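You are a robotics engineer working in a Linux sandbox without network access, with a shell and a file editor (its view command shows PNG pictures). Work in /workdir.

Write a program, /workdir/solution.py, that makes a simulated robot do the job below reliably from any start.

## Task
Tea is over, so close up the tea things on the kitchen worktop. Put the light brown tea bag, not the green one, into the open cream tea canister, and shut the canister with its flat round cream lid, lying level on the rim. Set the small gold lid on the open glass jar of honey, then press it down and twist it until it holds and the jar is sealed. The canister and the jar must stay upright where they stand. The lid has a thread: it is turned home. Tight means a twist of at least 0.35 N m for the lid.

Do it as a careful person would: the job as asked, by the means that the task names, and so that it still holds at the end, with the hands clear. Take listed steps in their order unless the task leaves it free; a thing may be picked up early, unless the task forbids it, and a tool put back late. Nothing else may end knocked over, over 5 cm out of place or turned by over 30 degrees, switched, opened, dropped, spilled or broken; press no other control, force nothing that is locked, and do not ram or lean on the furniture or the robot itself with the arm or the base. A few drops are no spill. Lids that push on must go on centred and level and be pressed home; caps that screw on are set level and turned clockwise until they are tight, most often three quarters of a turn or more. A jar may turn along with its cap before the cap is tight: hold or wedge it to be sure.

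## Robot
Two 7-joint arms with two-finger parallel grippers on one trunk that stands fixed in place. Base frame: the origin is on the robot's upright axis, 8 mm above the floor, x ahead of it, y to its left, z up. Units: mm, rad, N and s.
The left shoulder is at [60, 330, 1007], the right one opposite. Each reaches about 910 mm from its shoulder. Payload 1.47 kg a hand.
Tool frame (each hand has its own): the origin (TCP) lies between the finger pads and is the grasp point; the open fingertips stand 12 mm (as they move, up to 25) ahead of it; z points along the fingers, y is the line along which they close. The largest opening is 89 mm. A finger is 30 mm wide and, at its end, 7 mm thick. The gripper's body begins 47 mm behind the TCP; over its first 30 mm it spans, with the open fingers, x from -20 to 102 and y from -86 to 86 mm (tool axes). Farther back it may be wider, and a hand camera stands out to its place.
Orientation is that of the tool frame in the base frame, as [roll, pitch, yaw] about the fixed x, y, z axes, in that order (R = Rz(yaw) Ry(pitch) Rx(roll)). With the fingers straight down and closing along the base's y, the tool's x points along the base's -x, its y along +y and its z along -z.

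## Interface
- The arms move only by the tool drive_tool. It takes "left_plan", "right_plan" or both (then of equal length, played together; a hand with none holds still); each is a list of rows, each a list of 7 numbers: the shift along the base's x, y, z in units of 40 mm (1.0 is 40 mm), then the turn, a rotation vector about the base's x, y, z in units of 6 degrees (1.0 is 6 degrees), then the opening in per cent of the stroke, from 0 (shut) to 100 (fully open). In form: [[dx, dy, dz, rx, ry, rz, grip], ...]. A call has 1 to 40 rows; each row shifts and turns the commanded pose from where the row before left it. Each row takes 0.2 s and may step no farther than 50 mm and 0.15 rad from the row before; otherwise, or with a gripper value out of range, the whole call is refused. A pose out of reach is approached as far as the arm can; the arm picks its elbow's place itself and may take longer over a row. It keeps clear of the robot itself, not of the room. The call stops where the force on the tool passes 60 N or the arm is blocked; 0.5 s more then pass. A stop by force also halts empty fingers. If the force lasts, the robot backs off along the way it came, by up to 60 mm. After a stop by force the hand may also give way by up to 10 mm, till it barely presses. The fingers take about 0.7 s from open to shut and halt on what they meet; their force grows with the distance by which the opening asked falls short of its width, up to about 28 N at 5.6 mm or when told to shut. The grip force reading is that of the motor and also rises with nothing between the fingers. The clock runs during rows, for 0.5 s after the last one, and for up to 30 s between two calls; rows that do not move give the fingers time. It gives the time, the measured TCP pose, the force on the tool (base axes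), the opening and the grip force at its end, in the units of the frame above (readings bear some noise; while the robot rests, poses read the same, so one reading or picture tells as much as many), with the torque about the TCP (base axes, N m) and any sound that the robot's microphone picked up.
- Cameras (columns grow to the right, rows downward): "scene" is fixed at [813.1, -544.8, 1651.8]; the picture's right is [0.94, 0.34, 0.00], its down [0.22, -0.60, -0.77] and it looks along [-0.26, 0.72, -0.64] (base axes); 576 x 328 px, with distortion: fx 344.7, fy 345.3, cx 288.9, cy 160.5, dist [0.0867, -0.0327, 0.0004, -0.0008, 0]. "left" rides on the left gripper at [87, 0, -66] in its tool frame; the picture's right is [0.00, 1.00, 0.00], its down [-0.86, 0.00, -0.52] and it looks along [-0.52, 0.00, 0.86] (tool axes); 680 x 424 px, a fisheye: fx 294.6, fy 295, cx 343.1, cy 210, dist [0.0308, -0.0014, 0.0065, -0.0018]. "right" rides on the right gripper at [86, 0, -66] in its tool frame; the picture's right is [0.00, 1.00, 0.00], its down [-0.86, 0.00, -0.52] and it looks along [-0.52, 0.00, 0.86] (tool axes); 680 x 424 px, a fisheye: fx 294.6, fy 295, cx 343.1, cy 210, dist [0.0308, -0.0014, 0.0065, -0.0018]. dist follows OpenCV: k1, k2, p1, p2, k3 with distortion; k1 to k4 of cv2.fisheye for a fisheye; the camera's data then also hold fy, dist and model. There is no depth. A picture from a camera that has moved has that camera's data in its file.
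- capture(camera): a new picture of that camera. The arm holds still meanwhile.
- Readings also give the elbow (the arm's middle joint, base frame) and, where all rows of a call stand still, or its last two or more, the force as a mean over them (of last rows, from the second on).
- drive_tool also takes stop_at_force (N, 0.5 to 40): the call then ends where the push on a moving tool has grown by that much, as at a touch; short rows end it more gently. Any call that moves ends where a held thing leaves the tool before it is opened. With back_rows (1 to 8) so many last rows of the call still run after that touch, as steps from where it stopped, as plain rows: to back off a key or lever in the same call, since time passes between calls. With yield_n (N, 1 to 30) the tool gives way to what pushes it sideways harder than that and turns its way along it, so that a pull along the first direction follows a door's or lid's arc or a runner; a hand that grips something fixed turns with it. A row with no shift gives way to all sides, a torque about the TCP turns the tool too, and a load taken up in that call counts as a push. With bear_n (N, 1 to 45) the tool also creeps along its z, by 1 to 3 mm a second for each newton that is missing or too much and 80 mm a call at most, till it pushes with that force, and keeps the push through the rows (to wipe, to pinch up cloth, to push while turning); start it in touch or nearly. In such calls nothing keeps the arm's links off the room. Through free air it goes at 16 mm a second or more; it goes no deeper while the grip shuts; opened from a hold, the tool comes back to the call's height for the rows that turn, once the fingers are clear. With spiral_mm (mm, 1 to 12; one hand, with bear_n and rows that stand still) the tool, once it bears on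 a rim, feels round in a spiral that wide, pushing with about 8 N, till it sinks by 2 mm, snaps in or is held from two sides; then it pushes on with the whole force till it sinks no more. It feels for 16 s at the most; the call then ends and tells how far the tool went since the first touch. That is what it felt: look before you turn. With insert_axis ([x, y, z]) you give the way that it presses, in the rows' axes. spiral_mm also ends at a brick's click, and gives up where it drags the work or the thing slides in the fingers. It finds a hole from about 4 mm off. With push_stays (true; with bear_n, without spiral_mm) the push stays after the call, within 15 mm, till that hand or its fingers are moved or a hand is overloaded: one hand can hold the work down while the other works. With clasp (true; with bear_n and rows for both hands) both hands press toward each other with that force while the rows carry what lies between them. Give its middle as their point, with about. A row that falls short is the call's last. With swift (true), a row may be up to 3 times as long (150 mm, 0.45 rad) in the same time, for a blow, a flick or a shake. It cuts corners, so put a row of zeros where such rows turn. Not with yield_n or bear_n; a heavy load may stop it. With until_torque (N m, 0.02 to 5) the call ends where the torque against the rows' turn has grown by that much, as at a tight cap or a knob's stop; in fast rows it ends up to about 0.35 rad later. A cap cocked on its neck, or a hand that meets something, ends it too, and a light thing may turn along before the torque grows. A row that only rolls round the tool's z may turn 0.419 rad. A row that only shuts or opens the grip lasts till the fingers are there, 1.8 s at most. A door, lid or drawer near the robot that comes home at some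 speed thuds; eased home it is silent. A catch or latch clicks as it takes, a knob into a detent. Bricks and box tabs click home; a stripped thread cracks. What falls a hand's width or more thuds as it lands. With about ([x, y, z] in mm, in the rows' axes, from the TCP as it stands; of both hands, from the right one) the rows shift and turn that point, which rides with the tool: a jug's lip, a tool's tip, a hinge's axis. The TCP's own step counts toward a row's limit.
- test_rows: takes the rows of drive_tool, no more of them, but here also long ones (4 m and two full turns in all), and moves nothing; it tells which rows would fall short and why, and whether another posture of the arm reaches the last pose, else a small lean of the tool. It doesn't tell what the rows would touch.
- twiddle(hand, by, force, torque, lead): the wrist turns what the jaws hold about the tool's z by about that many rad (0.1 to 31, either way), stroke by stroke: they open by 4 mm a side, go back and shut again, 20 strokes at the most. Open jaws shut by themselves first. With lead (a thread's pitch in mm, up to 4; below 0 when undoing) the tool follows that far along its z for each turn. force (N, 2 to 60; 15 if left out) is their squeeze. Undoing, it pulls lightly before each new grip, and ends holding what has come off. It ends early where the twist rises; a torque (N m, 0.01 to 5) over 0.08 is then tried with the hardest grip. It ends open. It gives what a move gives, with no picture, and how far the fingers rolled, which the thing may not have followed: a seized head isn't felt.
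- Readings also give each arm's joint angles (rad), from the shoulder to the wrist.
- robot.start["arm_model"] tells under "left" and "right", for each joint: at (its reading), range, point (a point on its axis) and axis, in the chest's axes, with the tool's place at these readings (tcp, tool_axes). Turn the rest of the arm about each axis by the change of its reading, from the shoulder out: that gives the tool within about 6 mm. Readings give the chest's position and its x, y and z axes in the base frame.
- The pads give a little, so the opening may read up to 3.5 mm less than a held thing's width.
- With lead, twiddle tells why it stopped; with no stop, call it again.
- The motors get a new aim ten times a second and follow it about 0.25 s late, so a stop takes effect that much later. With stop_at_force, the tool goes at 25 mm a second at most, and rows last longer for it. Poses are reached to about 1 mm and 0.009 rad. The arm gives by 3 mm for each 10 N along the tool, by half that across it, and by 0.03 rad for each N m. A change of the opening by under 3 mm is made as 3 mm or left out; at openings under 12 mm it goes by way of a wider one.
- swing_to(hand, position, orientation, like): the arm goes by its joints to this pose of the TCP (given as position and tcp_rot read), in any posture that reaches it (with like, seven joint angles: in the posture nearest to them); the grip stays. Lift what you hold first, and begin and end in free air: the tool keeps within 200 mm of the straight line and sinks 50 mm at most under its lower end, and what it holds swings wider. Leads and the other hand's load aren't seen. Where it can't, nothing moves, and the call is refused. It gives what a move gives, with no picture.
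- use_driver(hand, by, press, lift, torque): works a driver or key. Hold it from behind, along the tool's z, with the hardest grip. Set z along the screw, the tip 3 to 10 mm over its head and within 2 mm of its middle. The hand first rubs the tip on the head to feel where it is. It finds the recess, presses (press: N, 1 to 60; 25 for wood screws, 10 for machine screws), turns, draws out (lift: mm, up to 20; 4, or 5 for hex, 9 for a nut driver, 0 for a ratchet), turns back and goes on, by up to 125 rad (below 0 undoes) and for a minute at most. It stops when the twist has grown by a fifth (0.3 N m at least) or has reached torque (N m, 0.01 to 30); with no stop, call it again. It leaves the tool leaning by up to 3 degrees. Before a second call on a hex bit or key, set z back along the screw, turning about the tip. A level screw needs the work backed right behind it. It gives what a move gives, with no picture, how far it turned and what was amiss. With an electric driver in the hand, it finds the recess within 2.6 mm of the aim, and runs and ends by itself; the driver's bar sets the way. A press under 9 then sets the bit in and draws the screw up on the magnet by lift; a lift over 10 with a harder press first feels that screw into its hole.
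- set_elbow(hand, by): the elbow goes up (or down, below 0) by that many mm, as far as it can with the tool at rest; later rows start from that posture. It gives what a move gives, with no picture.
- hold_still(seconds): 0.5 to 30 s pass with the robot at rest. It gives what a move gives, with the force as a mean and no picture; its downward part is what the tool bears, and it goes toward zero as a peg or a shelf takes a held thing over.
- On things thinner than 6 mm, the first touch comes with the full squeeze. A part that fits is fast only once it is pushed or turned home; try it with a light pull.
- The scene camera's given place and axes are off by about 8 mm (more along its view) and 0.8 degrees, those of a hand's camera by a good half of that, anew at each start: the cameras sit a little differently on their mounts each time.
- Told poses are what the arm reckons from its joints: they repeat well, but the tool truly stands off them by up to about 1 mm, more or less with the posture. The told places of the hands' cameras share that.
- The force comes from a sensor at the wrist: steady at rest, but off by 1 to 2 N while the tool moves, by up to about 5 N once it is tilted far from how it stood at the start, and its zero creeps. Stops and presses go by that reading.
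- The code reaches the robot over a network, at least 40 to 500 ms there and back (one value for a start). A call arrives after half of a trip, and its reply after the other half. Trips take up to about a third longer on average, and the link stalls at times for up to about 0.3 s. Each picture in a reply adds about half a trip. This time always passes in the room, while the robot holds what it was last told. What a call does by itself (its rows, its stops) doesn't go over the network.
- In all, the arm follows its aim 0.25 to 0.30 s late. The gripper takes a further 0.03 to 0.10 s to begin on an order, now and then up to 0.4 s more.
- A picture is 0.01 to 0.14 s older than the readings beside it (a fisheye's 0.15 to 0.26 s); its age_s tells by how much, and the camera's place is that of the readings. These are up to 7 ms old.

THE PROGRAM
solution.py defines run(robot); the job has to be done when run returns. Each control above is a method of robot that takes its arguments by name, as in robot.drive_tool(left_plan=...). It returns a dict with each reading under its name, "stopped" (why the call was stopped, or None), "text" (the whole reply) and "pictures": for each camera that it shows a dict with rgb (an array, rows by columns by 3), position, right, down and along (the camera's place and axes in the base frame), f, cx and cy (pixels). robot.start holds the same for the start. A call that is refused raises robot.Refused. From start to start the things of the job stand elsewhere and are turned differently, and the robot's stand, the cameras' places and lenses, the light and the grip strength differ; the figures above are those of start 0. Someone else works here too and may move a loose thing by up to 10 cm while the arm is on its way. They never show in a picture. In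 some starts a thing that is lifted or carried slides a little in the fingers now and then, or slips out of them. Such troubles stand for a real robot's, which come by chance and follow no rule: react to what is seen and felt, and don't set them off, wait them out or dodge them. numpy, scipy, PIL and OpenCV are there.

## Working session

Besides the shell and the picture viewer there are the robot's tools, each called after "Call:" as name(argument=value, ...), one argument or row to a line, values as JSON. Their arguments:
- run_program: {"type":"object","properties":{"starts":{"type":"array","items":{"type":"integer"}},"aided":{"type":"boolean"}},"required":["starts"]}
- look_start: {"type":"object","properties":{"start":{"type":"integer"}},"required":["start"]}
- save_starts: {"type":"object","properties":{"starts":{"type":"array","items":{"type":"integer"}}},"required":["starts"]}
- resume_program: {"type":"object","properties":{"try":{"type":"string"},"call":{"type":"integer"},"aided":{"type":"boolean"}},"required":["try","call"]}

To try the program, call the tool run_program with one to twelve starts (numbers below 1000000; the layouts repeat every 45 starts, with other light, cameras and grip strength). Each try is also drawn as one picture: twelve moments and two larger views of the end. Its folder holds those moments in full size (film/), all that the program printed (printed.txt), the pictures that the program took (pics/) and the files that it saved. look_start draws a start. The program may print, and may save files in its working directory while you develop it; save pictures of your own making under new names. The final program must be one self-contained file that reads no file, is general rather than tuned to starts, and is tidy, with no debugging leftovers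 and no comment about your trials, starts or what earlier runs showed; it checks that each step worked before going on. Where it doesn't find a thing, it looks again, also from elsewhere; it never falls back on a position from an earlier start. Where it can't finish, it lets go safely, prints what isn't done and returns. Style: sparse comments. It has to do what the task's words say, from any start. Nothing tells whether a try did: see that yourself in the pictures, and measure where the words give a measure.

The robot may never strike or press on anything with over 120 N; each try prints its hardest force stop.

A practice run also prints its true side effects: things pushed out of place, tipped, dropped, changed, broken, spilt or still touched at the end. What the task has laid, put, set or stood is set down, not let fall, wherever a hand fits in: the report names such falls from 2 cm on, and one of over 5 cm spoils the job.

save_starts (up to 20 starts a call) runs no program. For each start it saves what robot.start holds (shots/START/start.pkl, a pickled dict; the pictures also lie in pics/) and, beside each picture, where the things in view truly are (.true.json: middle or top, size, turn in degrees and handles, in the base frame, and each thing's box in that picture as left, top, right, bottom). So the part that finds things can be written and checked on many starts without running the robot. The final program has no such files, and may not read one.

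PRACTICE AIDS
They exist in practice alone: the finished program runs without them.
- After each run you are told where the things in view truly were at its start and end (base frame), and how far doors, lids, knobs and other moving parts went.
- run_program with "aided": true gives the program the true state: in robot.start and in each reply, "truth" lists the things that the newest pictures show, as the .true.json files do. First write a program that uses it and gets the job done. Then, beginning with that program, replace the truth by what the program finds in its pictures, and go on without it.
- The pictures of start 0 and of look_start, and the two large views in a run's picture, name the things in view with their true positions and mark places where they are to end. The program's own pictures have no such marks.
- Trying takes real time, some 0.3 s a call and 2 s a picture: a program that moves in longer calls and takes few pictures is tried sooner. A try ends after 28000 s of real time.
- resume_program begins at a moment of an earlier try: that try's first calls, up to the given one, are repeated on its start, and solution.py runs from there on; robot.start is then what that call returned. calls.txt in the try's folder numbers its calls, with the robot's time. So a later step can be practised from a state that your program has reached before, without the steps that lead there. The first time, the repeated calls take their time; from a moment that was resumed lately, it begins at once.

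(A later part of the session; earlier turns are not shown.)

Call:
run_program(
  starts=[1003,2118,3377,4591,5842,7026,8264,9410,12345,54321,98765,400123],
)

```text
start 1003: the program ran to its end; ended at 540 s after 307 calls; force stops 0; side effects: none; picture: runs/088_start1003/film.png
truly, at the start (base frame, mm): breakfast tea bag middle [684.0, 182.0, 913.0], turned -1.0 degrees; tea canister middle [815.0, 201.0, 977.0], turned -1.0 degrees; tea canister lid middle [716.0, 332.0, 922.0], turned -1.0 degrees; clover honey jar middle [713.0, -41.0, 966.0], turned -58.0 degrees
truly, at the end (base frame, mm): tea canister middle [821.0, 201.0, 977.0], turned -2.0 degrees; tea canister lid middle [821.0, 201.0, 1049.0], turned -11.0 degrees; clover honey jar middle [710.0, -42.0, 966.0], turned -58.0 degrees; small glass board middle [746.0, 271.0, 907.0], turned -1.0 degrees; lid middle [710.0, -42.0, 1018.0], turned 108.0 degrees; large glass board middle [740.0, -219.0, 907.0], turned -1.0 degrees
truly, parts that move: kettle lid turns from 0 (shut) to 82 (open) degrees: -0 at the start, -0 to -0 on the way, -0 at the end; cutlery unit right drawer slides from 0 (shut) to 417 (open) mm: 0 at the start, 0 to 0 on the way, 0 at the end; cutlery unit left drawer slides from 0 (shut) to 417 (open) mm: 0 at the start, 0 to 0 on the way, 0 at the end
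Done. The gold lid took a twist of 0.83 N m.

start 2118: the program ran to its end; ended at 784 s after 419 calls; force stops 0; side effects: none; picture: runs/088_start2118/film.png
truly, at the start (base frame, mm): breakfast tea bag middle [701.0, 197.0, 917.0], turned -1.0 degrees; tea canister middle [831.0, 215.0, 981.0], turned -1.0 degrees; tea canister lid middle [733.0, 347.0, 927.0], turned -1.0 degrees; clover honey jar middle [649.0, -53.0, 970.0], turned 82.0 degrees
truly, at the end (base frame, mm): tea canister middle [826.0, 210.0, 981.0], turned -4.0 degrees; tea canister lid middle [826.0, 210.0, 1054.0], turned -14.0 degrees; clover honey jar middle [646.0, -53.0, 970.0], turned 81.0 degrees; lid middle [646.0, -53.0, 1023.0], turned 103.0 degrees; small glass board middle [754.0, 285.0, 911.0], turned -3.0 degrees; large glass board middle [755.0, -203.0, 911.0], turned -1.0 degrees
truly, parts that move: kettle lid turns from 0 (shut) to 82 (open) degrees: -0 at the start, -0 to -0 on the way, -0 at the end; cutlery unit right drawer slides from 0 (shut) to 417 (open) mm: 0 at the start, 0 to 0 on the way, 0 at the end; cutlery unit left drawer slides from 0 (shut) to 417 (open) mm: 0 at the start, 0 to 0 on the way, 0 at the end
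Trouble: the left arm does not reach
Trouble: the left arm does not reach
Trouble: the left arm does not reach
Trouble: the left arm does not reach
Done. The gold lid took a twist of 0.64 N m.

start 3377: the program ran to its end; ended at 626 s after 462 calls; force stops 1, the hardest at 68 N; side effects: tea canister tipped; tea canister was pushed out of place; picture: runs/088_start3377/film.png
truly, at the start (base frame, mm): breakfast tea bag middle [670.0, 241.0, 921.0], turned 3.0 degrees; tea canister middle [799.0, 268.0, 985.0], turned 3.0 degrees; tea canister lid middle [692.0, 393.0, 931.0], turned 3.0 degrees; clover honey jar middle [697.0, 22.0, 974.0], turned -70.0 degrees
truly, at the end (base frame, mm): tea canister middle [841.0, 209.0, 964.0], turned 161.0 degrees; tea canister lid middle [823.0, 138.0, 962.0], turned 163.0 degrees; clover honey jar middle [697.0, 22.0, 974.0], turned -70.0 degrees; small glass board middle [725.0, 334.0, 915.0], turned 3.0 degrees; lid middle [741.0, -176.0, 925.0], turned 3.0 degrees; large glass board middle [750.0, -155.0, 915.0], turned 3.0 degrees
truly, parts that move: kettle lid turns from 0 (shut) to 82 (open) degrees: -0 at the start, -0 to -0 on the way, -0 at the end; cutlery unit right drawer slides from 0 (shut) to 417 (open) mm: 0 at the start, 0 to 0 on the way, 0 at the end; cutlery unit left drawer slides from 0 (shut) to 417 (open) mm: 0 at the start, 0 to 0 on the way, 0 at the end
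Trouble: cannot find the canister
Trouble: cannot find the cream lid
Trouble: cannot find the cream lid
Trouble: cannot find the cream lid
Trouble: cannot find the cream lid
Trouble: cannot find the cream lid
Not done: lay the cream lid on the canister; press the cream lid home; set the gold lid on the honey jar; screw the gold lid tight

start 4591: the program ran to its end; ended at 542 s after 296 calls; force stops 0; side effects: none; picture: runs/088_start4591/film.png
truly, at the start (base frame, mm): breakfast tea bag middle [615.0, -384.0, 914.0], turned -50.0 degrees; tea canister middle [715.0, -470.0, 978.0], turned -50.0 degrees; tea canister lid middle [750.0, -310.0, 924.0], turned -50.0 degrees; clover honey jar middle [504.0, -610.0, 967.0], turned 160.0 degrees
truly, at the end (base frame, mm): breakfast tea bag middle [723.0, -470.0, 918.0], turned -12.0 degrees; tea canister middle [723.0, -471.0, 978.0], turned -50.0 degrees; tea canister lid middle [723.0, -471.0, 1051.0], turned -51.0 degrees; clover honey jar middle [500.0, -606.0, 967.0], turned 155.0 degrees; lid middle [500.0, -606.0, 1020.0], turned 52.0 degrees; small glass board middle [724.0, -372.0, 908.0], turned -50.0 degrees; brown mug middle [776.0, -649.0, 1180.0], turned -120.0 degrees
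truly, parts that move: front right ring knob turns from 0 (shut) to 165 (open) degrees: 0 at the start, 0 to 0 on the way, 0 at the end; back right ring knob turns from 0 (shut) to 165 (open) degrees: 0 at the start, 0 to 0 on the way, 0 at the end; top oven dial turns from 0 (shut) to 200 (open) degrees: 0 at the start, 0 to 0 on the way, 0 at the end; kettle lid turns from 0 (shut) to 82 (open) degrees: -0 at the start, -0 to -0 on the way, -0 at the end; cutlery unit right drawer slides from 0 (shut) to 417 (open) mm: 0 at the start, 0 to 0 on the way, 0 at the end; cutlery unit left drawer slides from 0 (shut) to 417 (open) mm: 0 at the start, 0 to 0 on the way, 0 at the end
Done. The gold lid took a twist of 0.48 N m.

start 5842: the program ran to its end; ended at 539 s after 297 calls; force stops 0; side effects: none; picture: runs/088_start5842/film.png
truly, at the start (base frame, mm): breakfast tea bag middle [578.0, -369.0, 919.0], turned -47.0 degrees; tea canister middle [681.0, -450.0, 983.0], turned -47.0 degrees; tea canister lid middle [708.0, -288.0, 928.0], turned -47.0 degrees; clover honey jar middle [496.0, -667.0, 972.0], turned -79.0 degrees; lid middle [304.0, -691.0, 923.0], turned -47.0 degrees; large glass board middle [326.0, -685.0, 913.0], turned -47.0 degrees
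truly, at the end (base frame, mm): breakfast tea bag middle [682.0, -449.0, 923.0], turned -11.0 degrees; tea canister middle [693.0, -450.0, 983.0], turned -48.0 degrees; tea canister lid middle [693.0, -450.0, 1055.0], turned -62.0 degrees; clover honey jar middle [496.0, -671.0, 972.0], turned -87.0 degrees; small glass board middle [688.0, -351.0, 913.0], turned -48.0 degrees; brown mug middle [751.0, -625.0, 1185.0], turned -117.0 degrees; lid middle [496.0, -671.0, 1024.0], turned 56.0 degrees; white mug middle [771.0, -605.0, 995.0], turned -142.0 degrees
truly, parts that move: front right ring knob turns from 0 (shut) to 165 (open) degrees: 0 at the start, 0 to 0 on the way, 0 at the end; top oven dial turns from 0 (shut) to 200 (open) degrees: 0 at the start, 0 to 0 on the way, 0 at the end; dial turns from 0 (shut) to 355 (open) degrees: 0 at the start, 0 to 0 on the way, 0 at the end; kettle lid turns from 0 (shut) to 82 (open) degrees: -0 at the start, -0 to -0 on the way, -0 at the end; cutlery unit right drawer slides from 0 (shut) to 417 (open) mm: 0 at the start, 0 to 0 on the way, 0 at the end
Done. The gold lid took a twist of 0.41 N m.

start 7026: the program ran to its end; ended at 498 s after 321 calls; force stops 0; side effects: none; picture: runs/088_start7026/film.png
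truly, at the start (base frame, mm): breakfast tea bag middle [644.0, 131.0, 928.0], turned 4.0 degrees; tea canister middle [772.0, 160.0, 992.0], turned 4.0 degrees; tea canister lid middle [663.0, 283.0, 937.0], turned 4.0 degrees; clover honey jar middle [660.0, -177.0, 981.0], turned -32.0 degrees
truly, at the end (base frame, mm): tea canister middle [776.0, 162.0, 992.0], turned 5.0 degrees; tea canister lid middle [777.0, 162.0, 1064.0], turned -4.0 degrees; clover honey jar middle [659.0, -175.0, 981.0], turned -34.0 degrees; lid middle [659.0, -175.0, 1033.0], turned 107.0 degrees; small glass board middle [698.0, 225.0, 922.0], turned 4.0 degrees; large glass board middle [733.0, -264.0, 922.0], turned 4.0 degrees; kettle lid middle [946.0, 389.0, 1134.0], turned to -0.0 degrees (shut 0.0, open 82.0)
truly, parts that move: kettle lid turns from 0 (shut) to 82 (open) degrees: -0 at the start, -0 to -0 on the way, -0 at the end; cutlery unit right drawer slides from 0 (shut) to 417 (open) mm: 0 at the start, 0 to 0 on the way, 0 at the end; cutlery unit left drawer slides from 0 (shut) to 417 (open) mm: 0 at the start, 0 to 0 on the way, 0 at the end
Done. The gold lid took a twist of 0.69 N m.

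start 8264: the program ran to its end; ended at 549 s after 350 calls; force stops 0; side effects: none; picture: runs/088_start8264/film.png
truly, at the start (base frame, mm): breakfast tea bag middle [662.0, 125.0, 917.0], turned -2.0 degrees; tea canister middle [793.0, 139.0, 981.0], turned -2.0 degrees; tea canister lid middle [699.0, 273.0, 926.0], turned -2.0 degrees; clover honey jar middle [725.0, -200.0, 970.0], turned -53.0 degrees
truly, at the end (base frame, mm): tea canister middle [799.0, 136.0, 981.0], turned -2.0 degrees; tea canister lid middle [800.0, 136.0, 1053.0], turned -13.0 degrees; clover honey jar middle [720.0, -201.0, 970.0], turned -54.0 degrees; lid middle [720.0, -201.0, 1022.0], turned 87.0 degrees; large glass board middle [705.0, -277.0, 911.0], turned -2.0 degrees; small glass board middle [727.0, 212.0, 911.0], turned -3.0 degrees
truly, parts that move: kettle lid turns from 0 (shut) to 82 (open) degrees: -0 at the start, -0 to -0 on the way, -0 at the end; cutlery unit right drawer slides from 0 (shut) to 417 (open) mm: 0 at the start, 0 to 0 on the way, 0 at the end; cutlery unit left drawer slides from 0 (shut) to 417 (open) mm: 0 at the start, 0 to 0 on the way, 0 at the end
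Trouble: the cream lid slipped out of the fingers
Trouble: the cream lid slipped out of the fingers
Done. The gold lid took a twist of 0.82 N m.

start 9410: the program ran to its end; ended at 564 s after 324 calls; force stops 0; side effects: none; picture: runs/088_start9410/film.png
truly, at the start (base frame, mm): breakfast tea bag middle [735.0, 125.0, 916.0], turned -5.0 degrees; tea canister middle [866.0, 132.0, 980.0], turned -5.0 degrees; tea canister lid middle [779.0, 271.0, 926.0], turned -5.0 degrees; clover honey jar middle [761.0, -197.0, 969.0], turned -45.0 degrees
truly, at the end (base frame, mm): tea canister middle [870.0, 131.0, 980.0], turned -7.0 degrees; tea canister lid middle [870.0, 131.0, 1053.0], turned -16.0 degrees; clover honey jar middle [757.0, -199.0, 969.0], turned -49.0 degrees; lid middle [757.0, -199.0, 1022.0], turned 83.0 degrees; large glass board middle [757.0, -279.0, 910.0], turned -5.0 degrees; small glass board middle [803.0, 208.0, 910.0], turned -5.0 degrees
truly, parts that move: kettle lid turns from 0 (shut) to 82 (open) degrees: -0 at the start, -0 to -0 on the way, -0 at the end; cutlery unit right drawer slides from 0 (shut) to 417 (open) mm: 0 at the start, 0 to 0 on the way, 0 at the end; cutlery unit left drawer slides from 0 (shut) to 417 (open) mm: 0 at the start, 0 to 0 on the way, 0 at the end
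Done. The gold lid took a twist of 0.72 N m.

start 12345: the program ran to its end; ended at 457 s after 268 calls; force stops 0; side effects: none; picture: runs/088_start12345/film.png
truly, at the start (base frame, mm): breakfast tea bag middle [712.0, 151.0, 911.0], turned 2.0 degrees; tea canister middle [841.0, 175.0, 975.0], turned 2.0 degrees; tea canister lid middle [737.0, 302.0, 920.0], turned 2.0 degrees; clover honey jar middle [761.0, -163.0, 964.0], turned -56.0 degrees
truly, at the end (base frame, mm): tea canister middle [846.0, 175.0, 975.0], turned 1.0 degrees; tea canister lid middle [846.0, 175.0, 1047.0], turned -7.0 degrees; clover honey jar middle [758.0, -163.0, 964.0], turned -54.0 degrees; lid middle [758.0, -163.0, 1016.0], turned 78.0 degrees; small glass board middle [770.0, 241.0, 905.0], turned 2.0 degrees; large glass board middle [784.0, -247.0, 905.0], turned 2.0 degrees
truly, parts that move: kettle lid turns from 0 (shut) to 82 (open) degrees: -0 at the start, -0 to -0 on the way, -0 at the end; cutlery unit right drawer slides from 0 (shut) to 417 (open) mm: 0 at the start, 0 to 0 on the way, 0 at the end
Done. The gold lid took a twist of 0.50 N m.

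start 54321: the program ran to its end; ended at 597 s after 296 calls; force stops 0; side effects: none; picture: runs/088_start54321/film.png
truly, at the start (base frame, mm): breakfast tea bag middle [644.0, 131.0, 928.0], turned 4.0 degrees; tea canister middle [772.0, 160.0, 992.0], turned 4.0 degrees; tea canister lid middle [663.0, 283.0, 937.0], turned 4.0 degrees; clover honey jar middle [660.0, -177.0, 981.0], turned -32.0 degrees
truly, at the end (base frame, mm): tea canister middle [779.0, 158.0, 992.0], turned 4.0 degrees; tea canister lid middle [779.0, 158.0, 1064.0], turned -5.0 degrees; clover honey jar middle [658.0, -177.0, 981.0], turned -33.0 degrees; lid middle [658.0, -177.0, 1033.0], turned 104.0 degrees; small glass board middle [700.0, 224.0, 922.0], turned 4.0 degrees; large glass board middle [733.0, -264.0, 922.0], turned 4.0 degrees; kettle lid middle [946.0, 389.0, 1134.0], turned to -0.0 degrees (shut 0.0, open 82.0)
truly, parts that move: kettle lid turns from 0 (shut) to 82 (open) degrees: -0 at the start, -0 to -0 on the way, -0 at the end; cutlery unit right drawer slides from 0 (shut) to 417 (open) mm: 0 at the start, 0 to 0 on the way, 0 at the end; cutlery unit left drawer slides from 0 (shut) to 417 (open) mm: 0 at the start, 0 to 0 on the way, 0 at the end
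Done. The gold lid took a twist of 0.78 N m.

start 98765: the program ran to its end; ended at 525 s after 308 calls; force stops 0; side effects: none; picture: runs/088_start98765/film.png
truly, at the start (base frame, mm): breakfast tea bag middle [626.0, 37.0, 913.0], turned -2.0 degrees; tea canister middle [756.0, 53.0, 977.0], turned -2.0 degrees; tea canister lid middle [661.0, 186.0, 923.0], turned -2.0 degrees; clover honey jar middle [752.0, -248.0, 966.0], turned -66.0 degrees
truly, at the end (base frame, mm): tea canister middle [761.0, 50.0, 977.0], turned -2.0 degrees; tea canister lid middle [761.0, 50.0, 1050.0], turned -11.0 degrees; clover honey jar middle [750.0, -247.0, 966.0], turned -68.0 degrees; lid middle [750.0, -247.0, 1019.0], turned 107.0 degrees; large glass board middle [672.0, -365.0, 907.0], turned -2.0 degrees; small glass board middle [689.0, 125.0, 907.0], turned -2.0 degrees
truly, parts that move: kettle lid turns from 0 (shut) to 82 (open) degrees: -0 at the start, -0 to -0 on the way, -0 at the end; cutlery unit right drawer slides from 0 (shut) to 417 (open) mm: 0 at the start, 0 to 0 on the way, 0 at the end
Done. The gold lid took a twist of 0.53 N m.

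start 400123: the program ran to its end; ended at 496 s after 282 calls; force stops 0; side effects: none; picture: runs/088_start400123/film.png
truly, at the start (base frame, mm): breakfast tea bag middle [578.0, 126.0, 916.0], turned 171.0 degrees; tea canister middle [766.0, 121.0, 980.0], turned 0.0 degrees; tea canister lid middle [665.0, 251.0, 926.0], turned 0.0 degrees; clover honey jar middle [598.0, -280.0, 969.0], turned -90.0 degrees
truly, at the end (base frame, mm): tea canister middle [772.0, 117.0, 980.0], turned 1.0 degrees; tea canister lid middle [771.0, 117.0, 1053.0], turned -8.0 degrees; clover honey jar middle [595.0, -280.0, 969.0], turned -90.0 degrees; lid middle [595.0, -280.0, 1022.0], turned 15.0 degrees; large glass board middle [697.0, -299.0, 910.0], turned 0.0 degrees; small glass board middle [696.0, 191.0, 910.0], turned 0.0 degrees
truly, parts that move: kettle lid turns from 0 (shut) to 82 (open) degrees: -0 at the start, -0 to -0 on the way, -0 at the end; cutlery unit right drawer slides from 0 (shut) to 417 (open) mm: 0 at the start, 0 to 0 on the way, 0 at the end
Done. The gold lid took a twist of 0.85 N m.
```

View /workdir/runs/088_start3377/film.png

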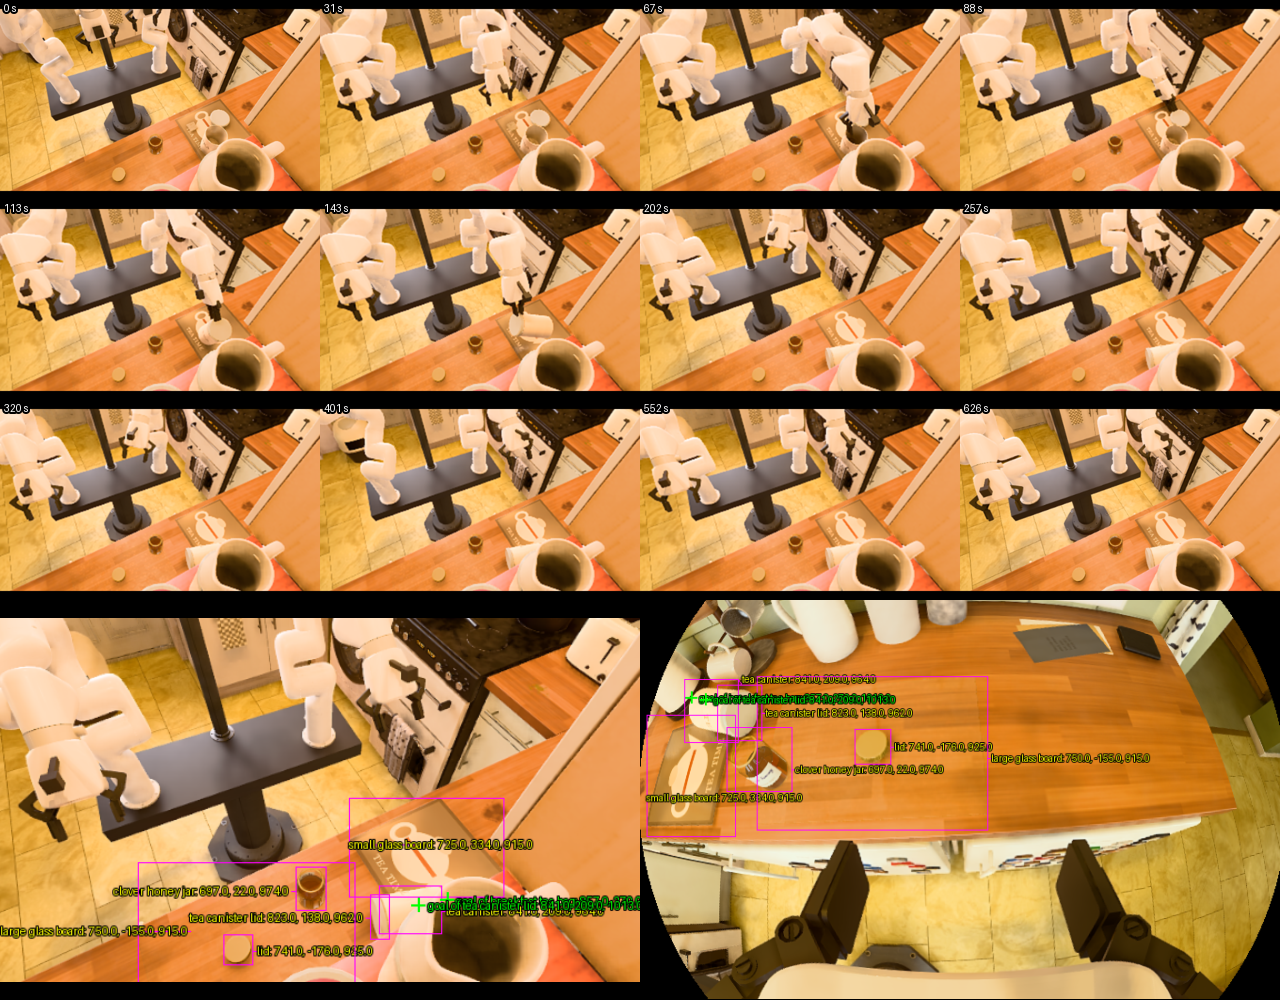

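```bash
cd /workdir/runs/088_start3377; head -150 calls.txt | awk '{printf "%s:%s%s ", $1, int($2), ($4=="drive_tool"?"":substr($4,1,1))}'; echo; ls pics/*.png | sed 's/pics\///; s/.png//; s/_left/l/; s/_right/r/' | head -50 | tr '\n' ' '
```

```text
1:4s 2:5 3:5c 4:7 5:7c 6:8 7:8c 8:12s 9:13 10:13c 11:15 12:15c 13:16 14:16c 15:26s 16:27 17:27c 18:29 19:29c 20:31 21:31c 22:32 23:32c 24:34 25:35 26:35c 27:38 28:39 29:40 30:40 31:41 32:42c 33:44 34:46 35:46 36:48 37:50 38:52 39:55 40:56 41:56c 42:57 43:60 44:62 45:64 46:65 47:66 48:68 49:68c 50:69 51:69c 52:71 53:71c 54:72 55:72c 56:75 57:77 58:77c 59:79 60:80 61:81 62:82 63:83 64:83c 65:86 66:87 67:89 68:91 69:95 70:97 71:98c 72:101 73:101c 74:102 75:103 76:106 77:108 78:110 79:112 80:113 81:113c 82:115 83:115c 84:116 85:116c 86:118 87:118c 88:119 89:119c 90:121 91:121c 92:123 93:123c 94:125 95:125c 96:126 97:126c 98:128 99:128c 100:129 101:129c 102:133 103:135 104:136 105:137 106:140 107:143s 108:145 109:146c 110:147 111:147c 112:148 113:148c 114:150 115:150c 116:151 117:151c 118:152 119:152c 120:154 121:154c 122:155 123:155c 124:156 125:156c 126:158 127:158c 128:159s 129:160 130:160c 131:162 132:162c 133:165s 134:167 135:167c 136:169s 137:170 138:172s 139:173 140:173c 141:175s 142:176 143:178s 144:179 145:179c 146:181s 147:182 148:184s 149:185 150:185c 
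000l 000r 000_scene 004l 006l 008l 012r 014r 016r 020l 022l 025l 027l 030l 037l 049l 059l 061l 063l 066l 070l 077l 086l 089l 099l 101l 103l 105l 108l 110l 112l 114l 117l 119l 121l 131l 133l 135l 137l 140l 142l 144l 146l 148l 150l 154r 156l 159r 165l 171r 
```

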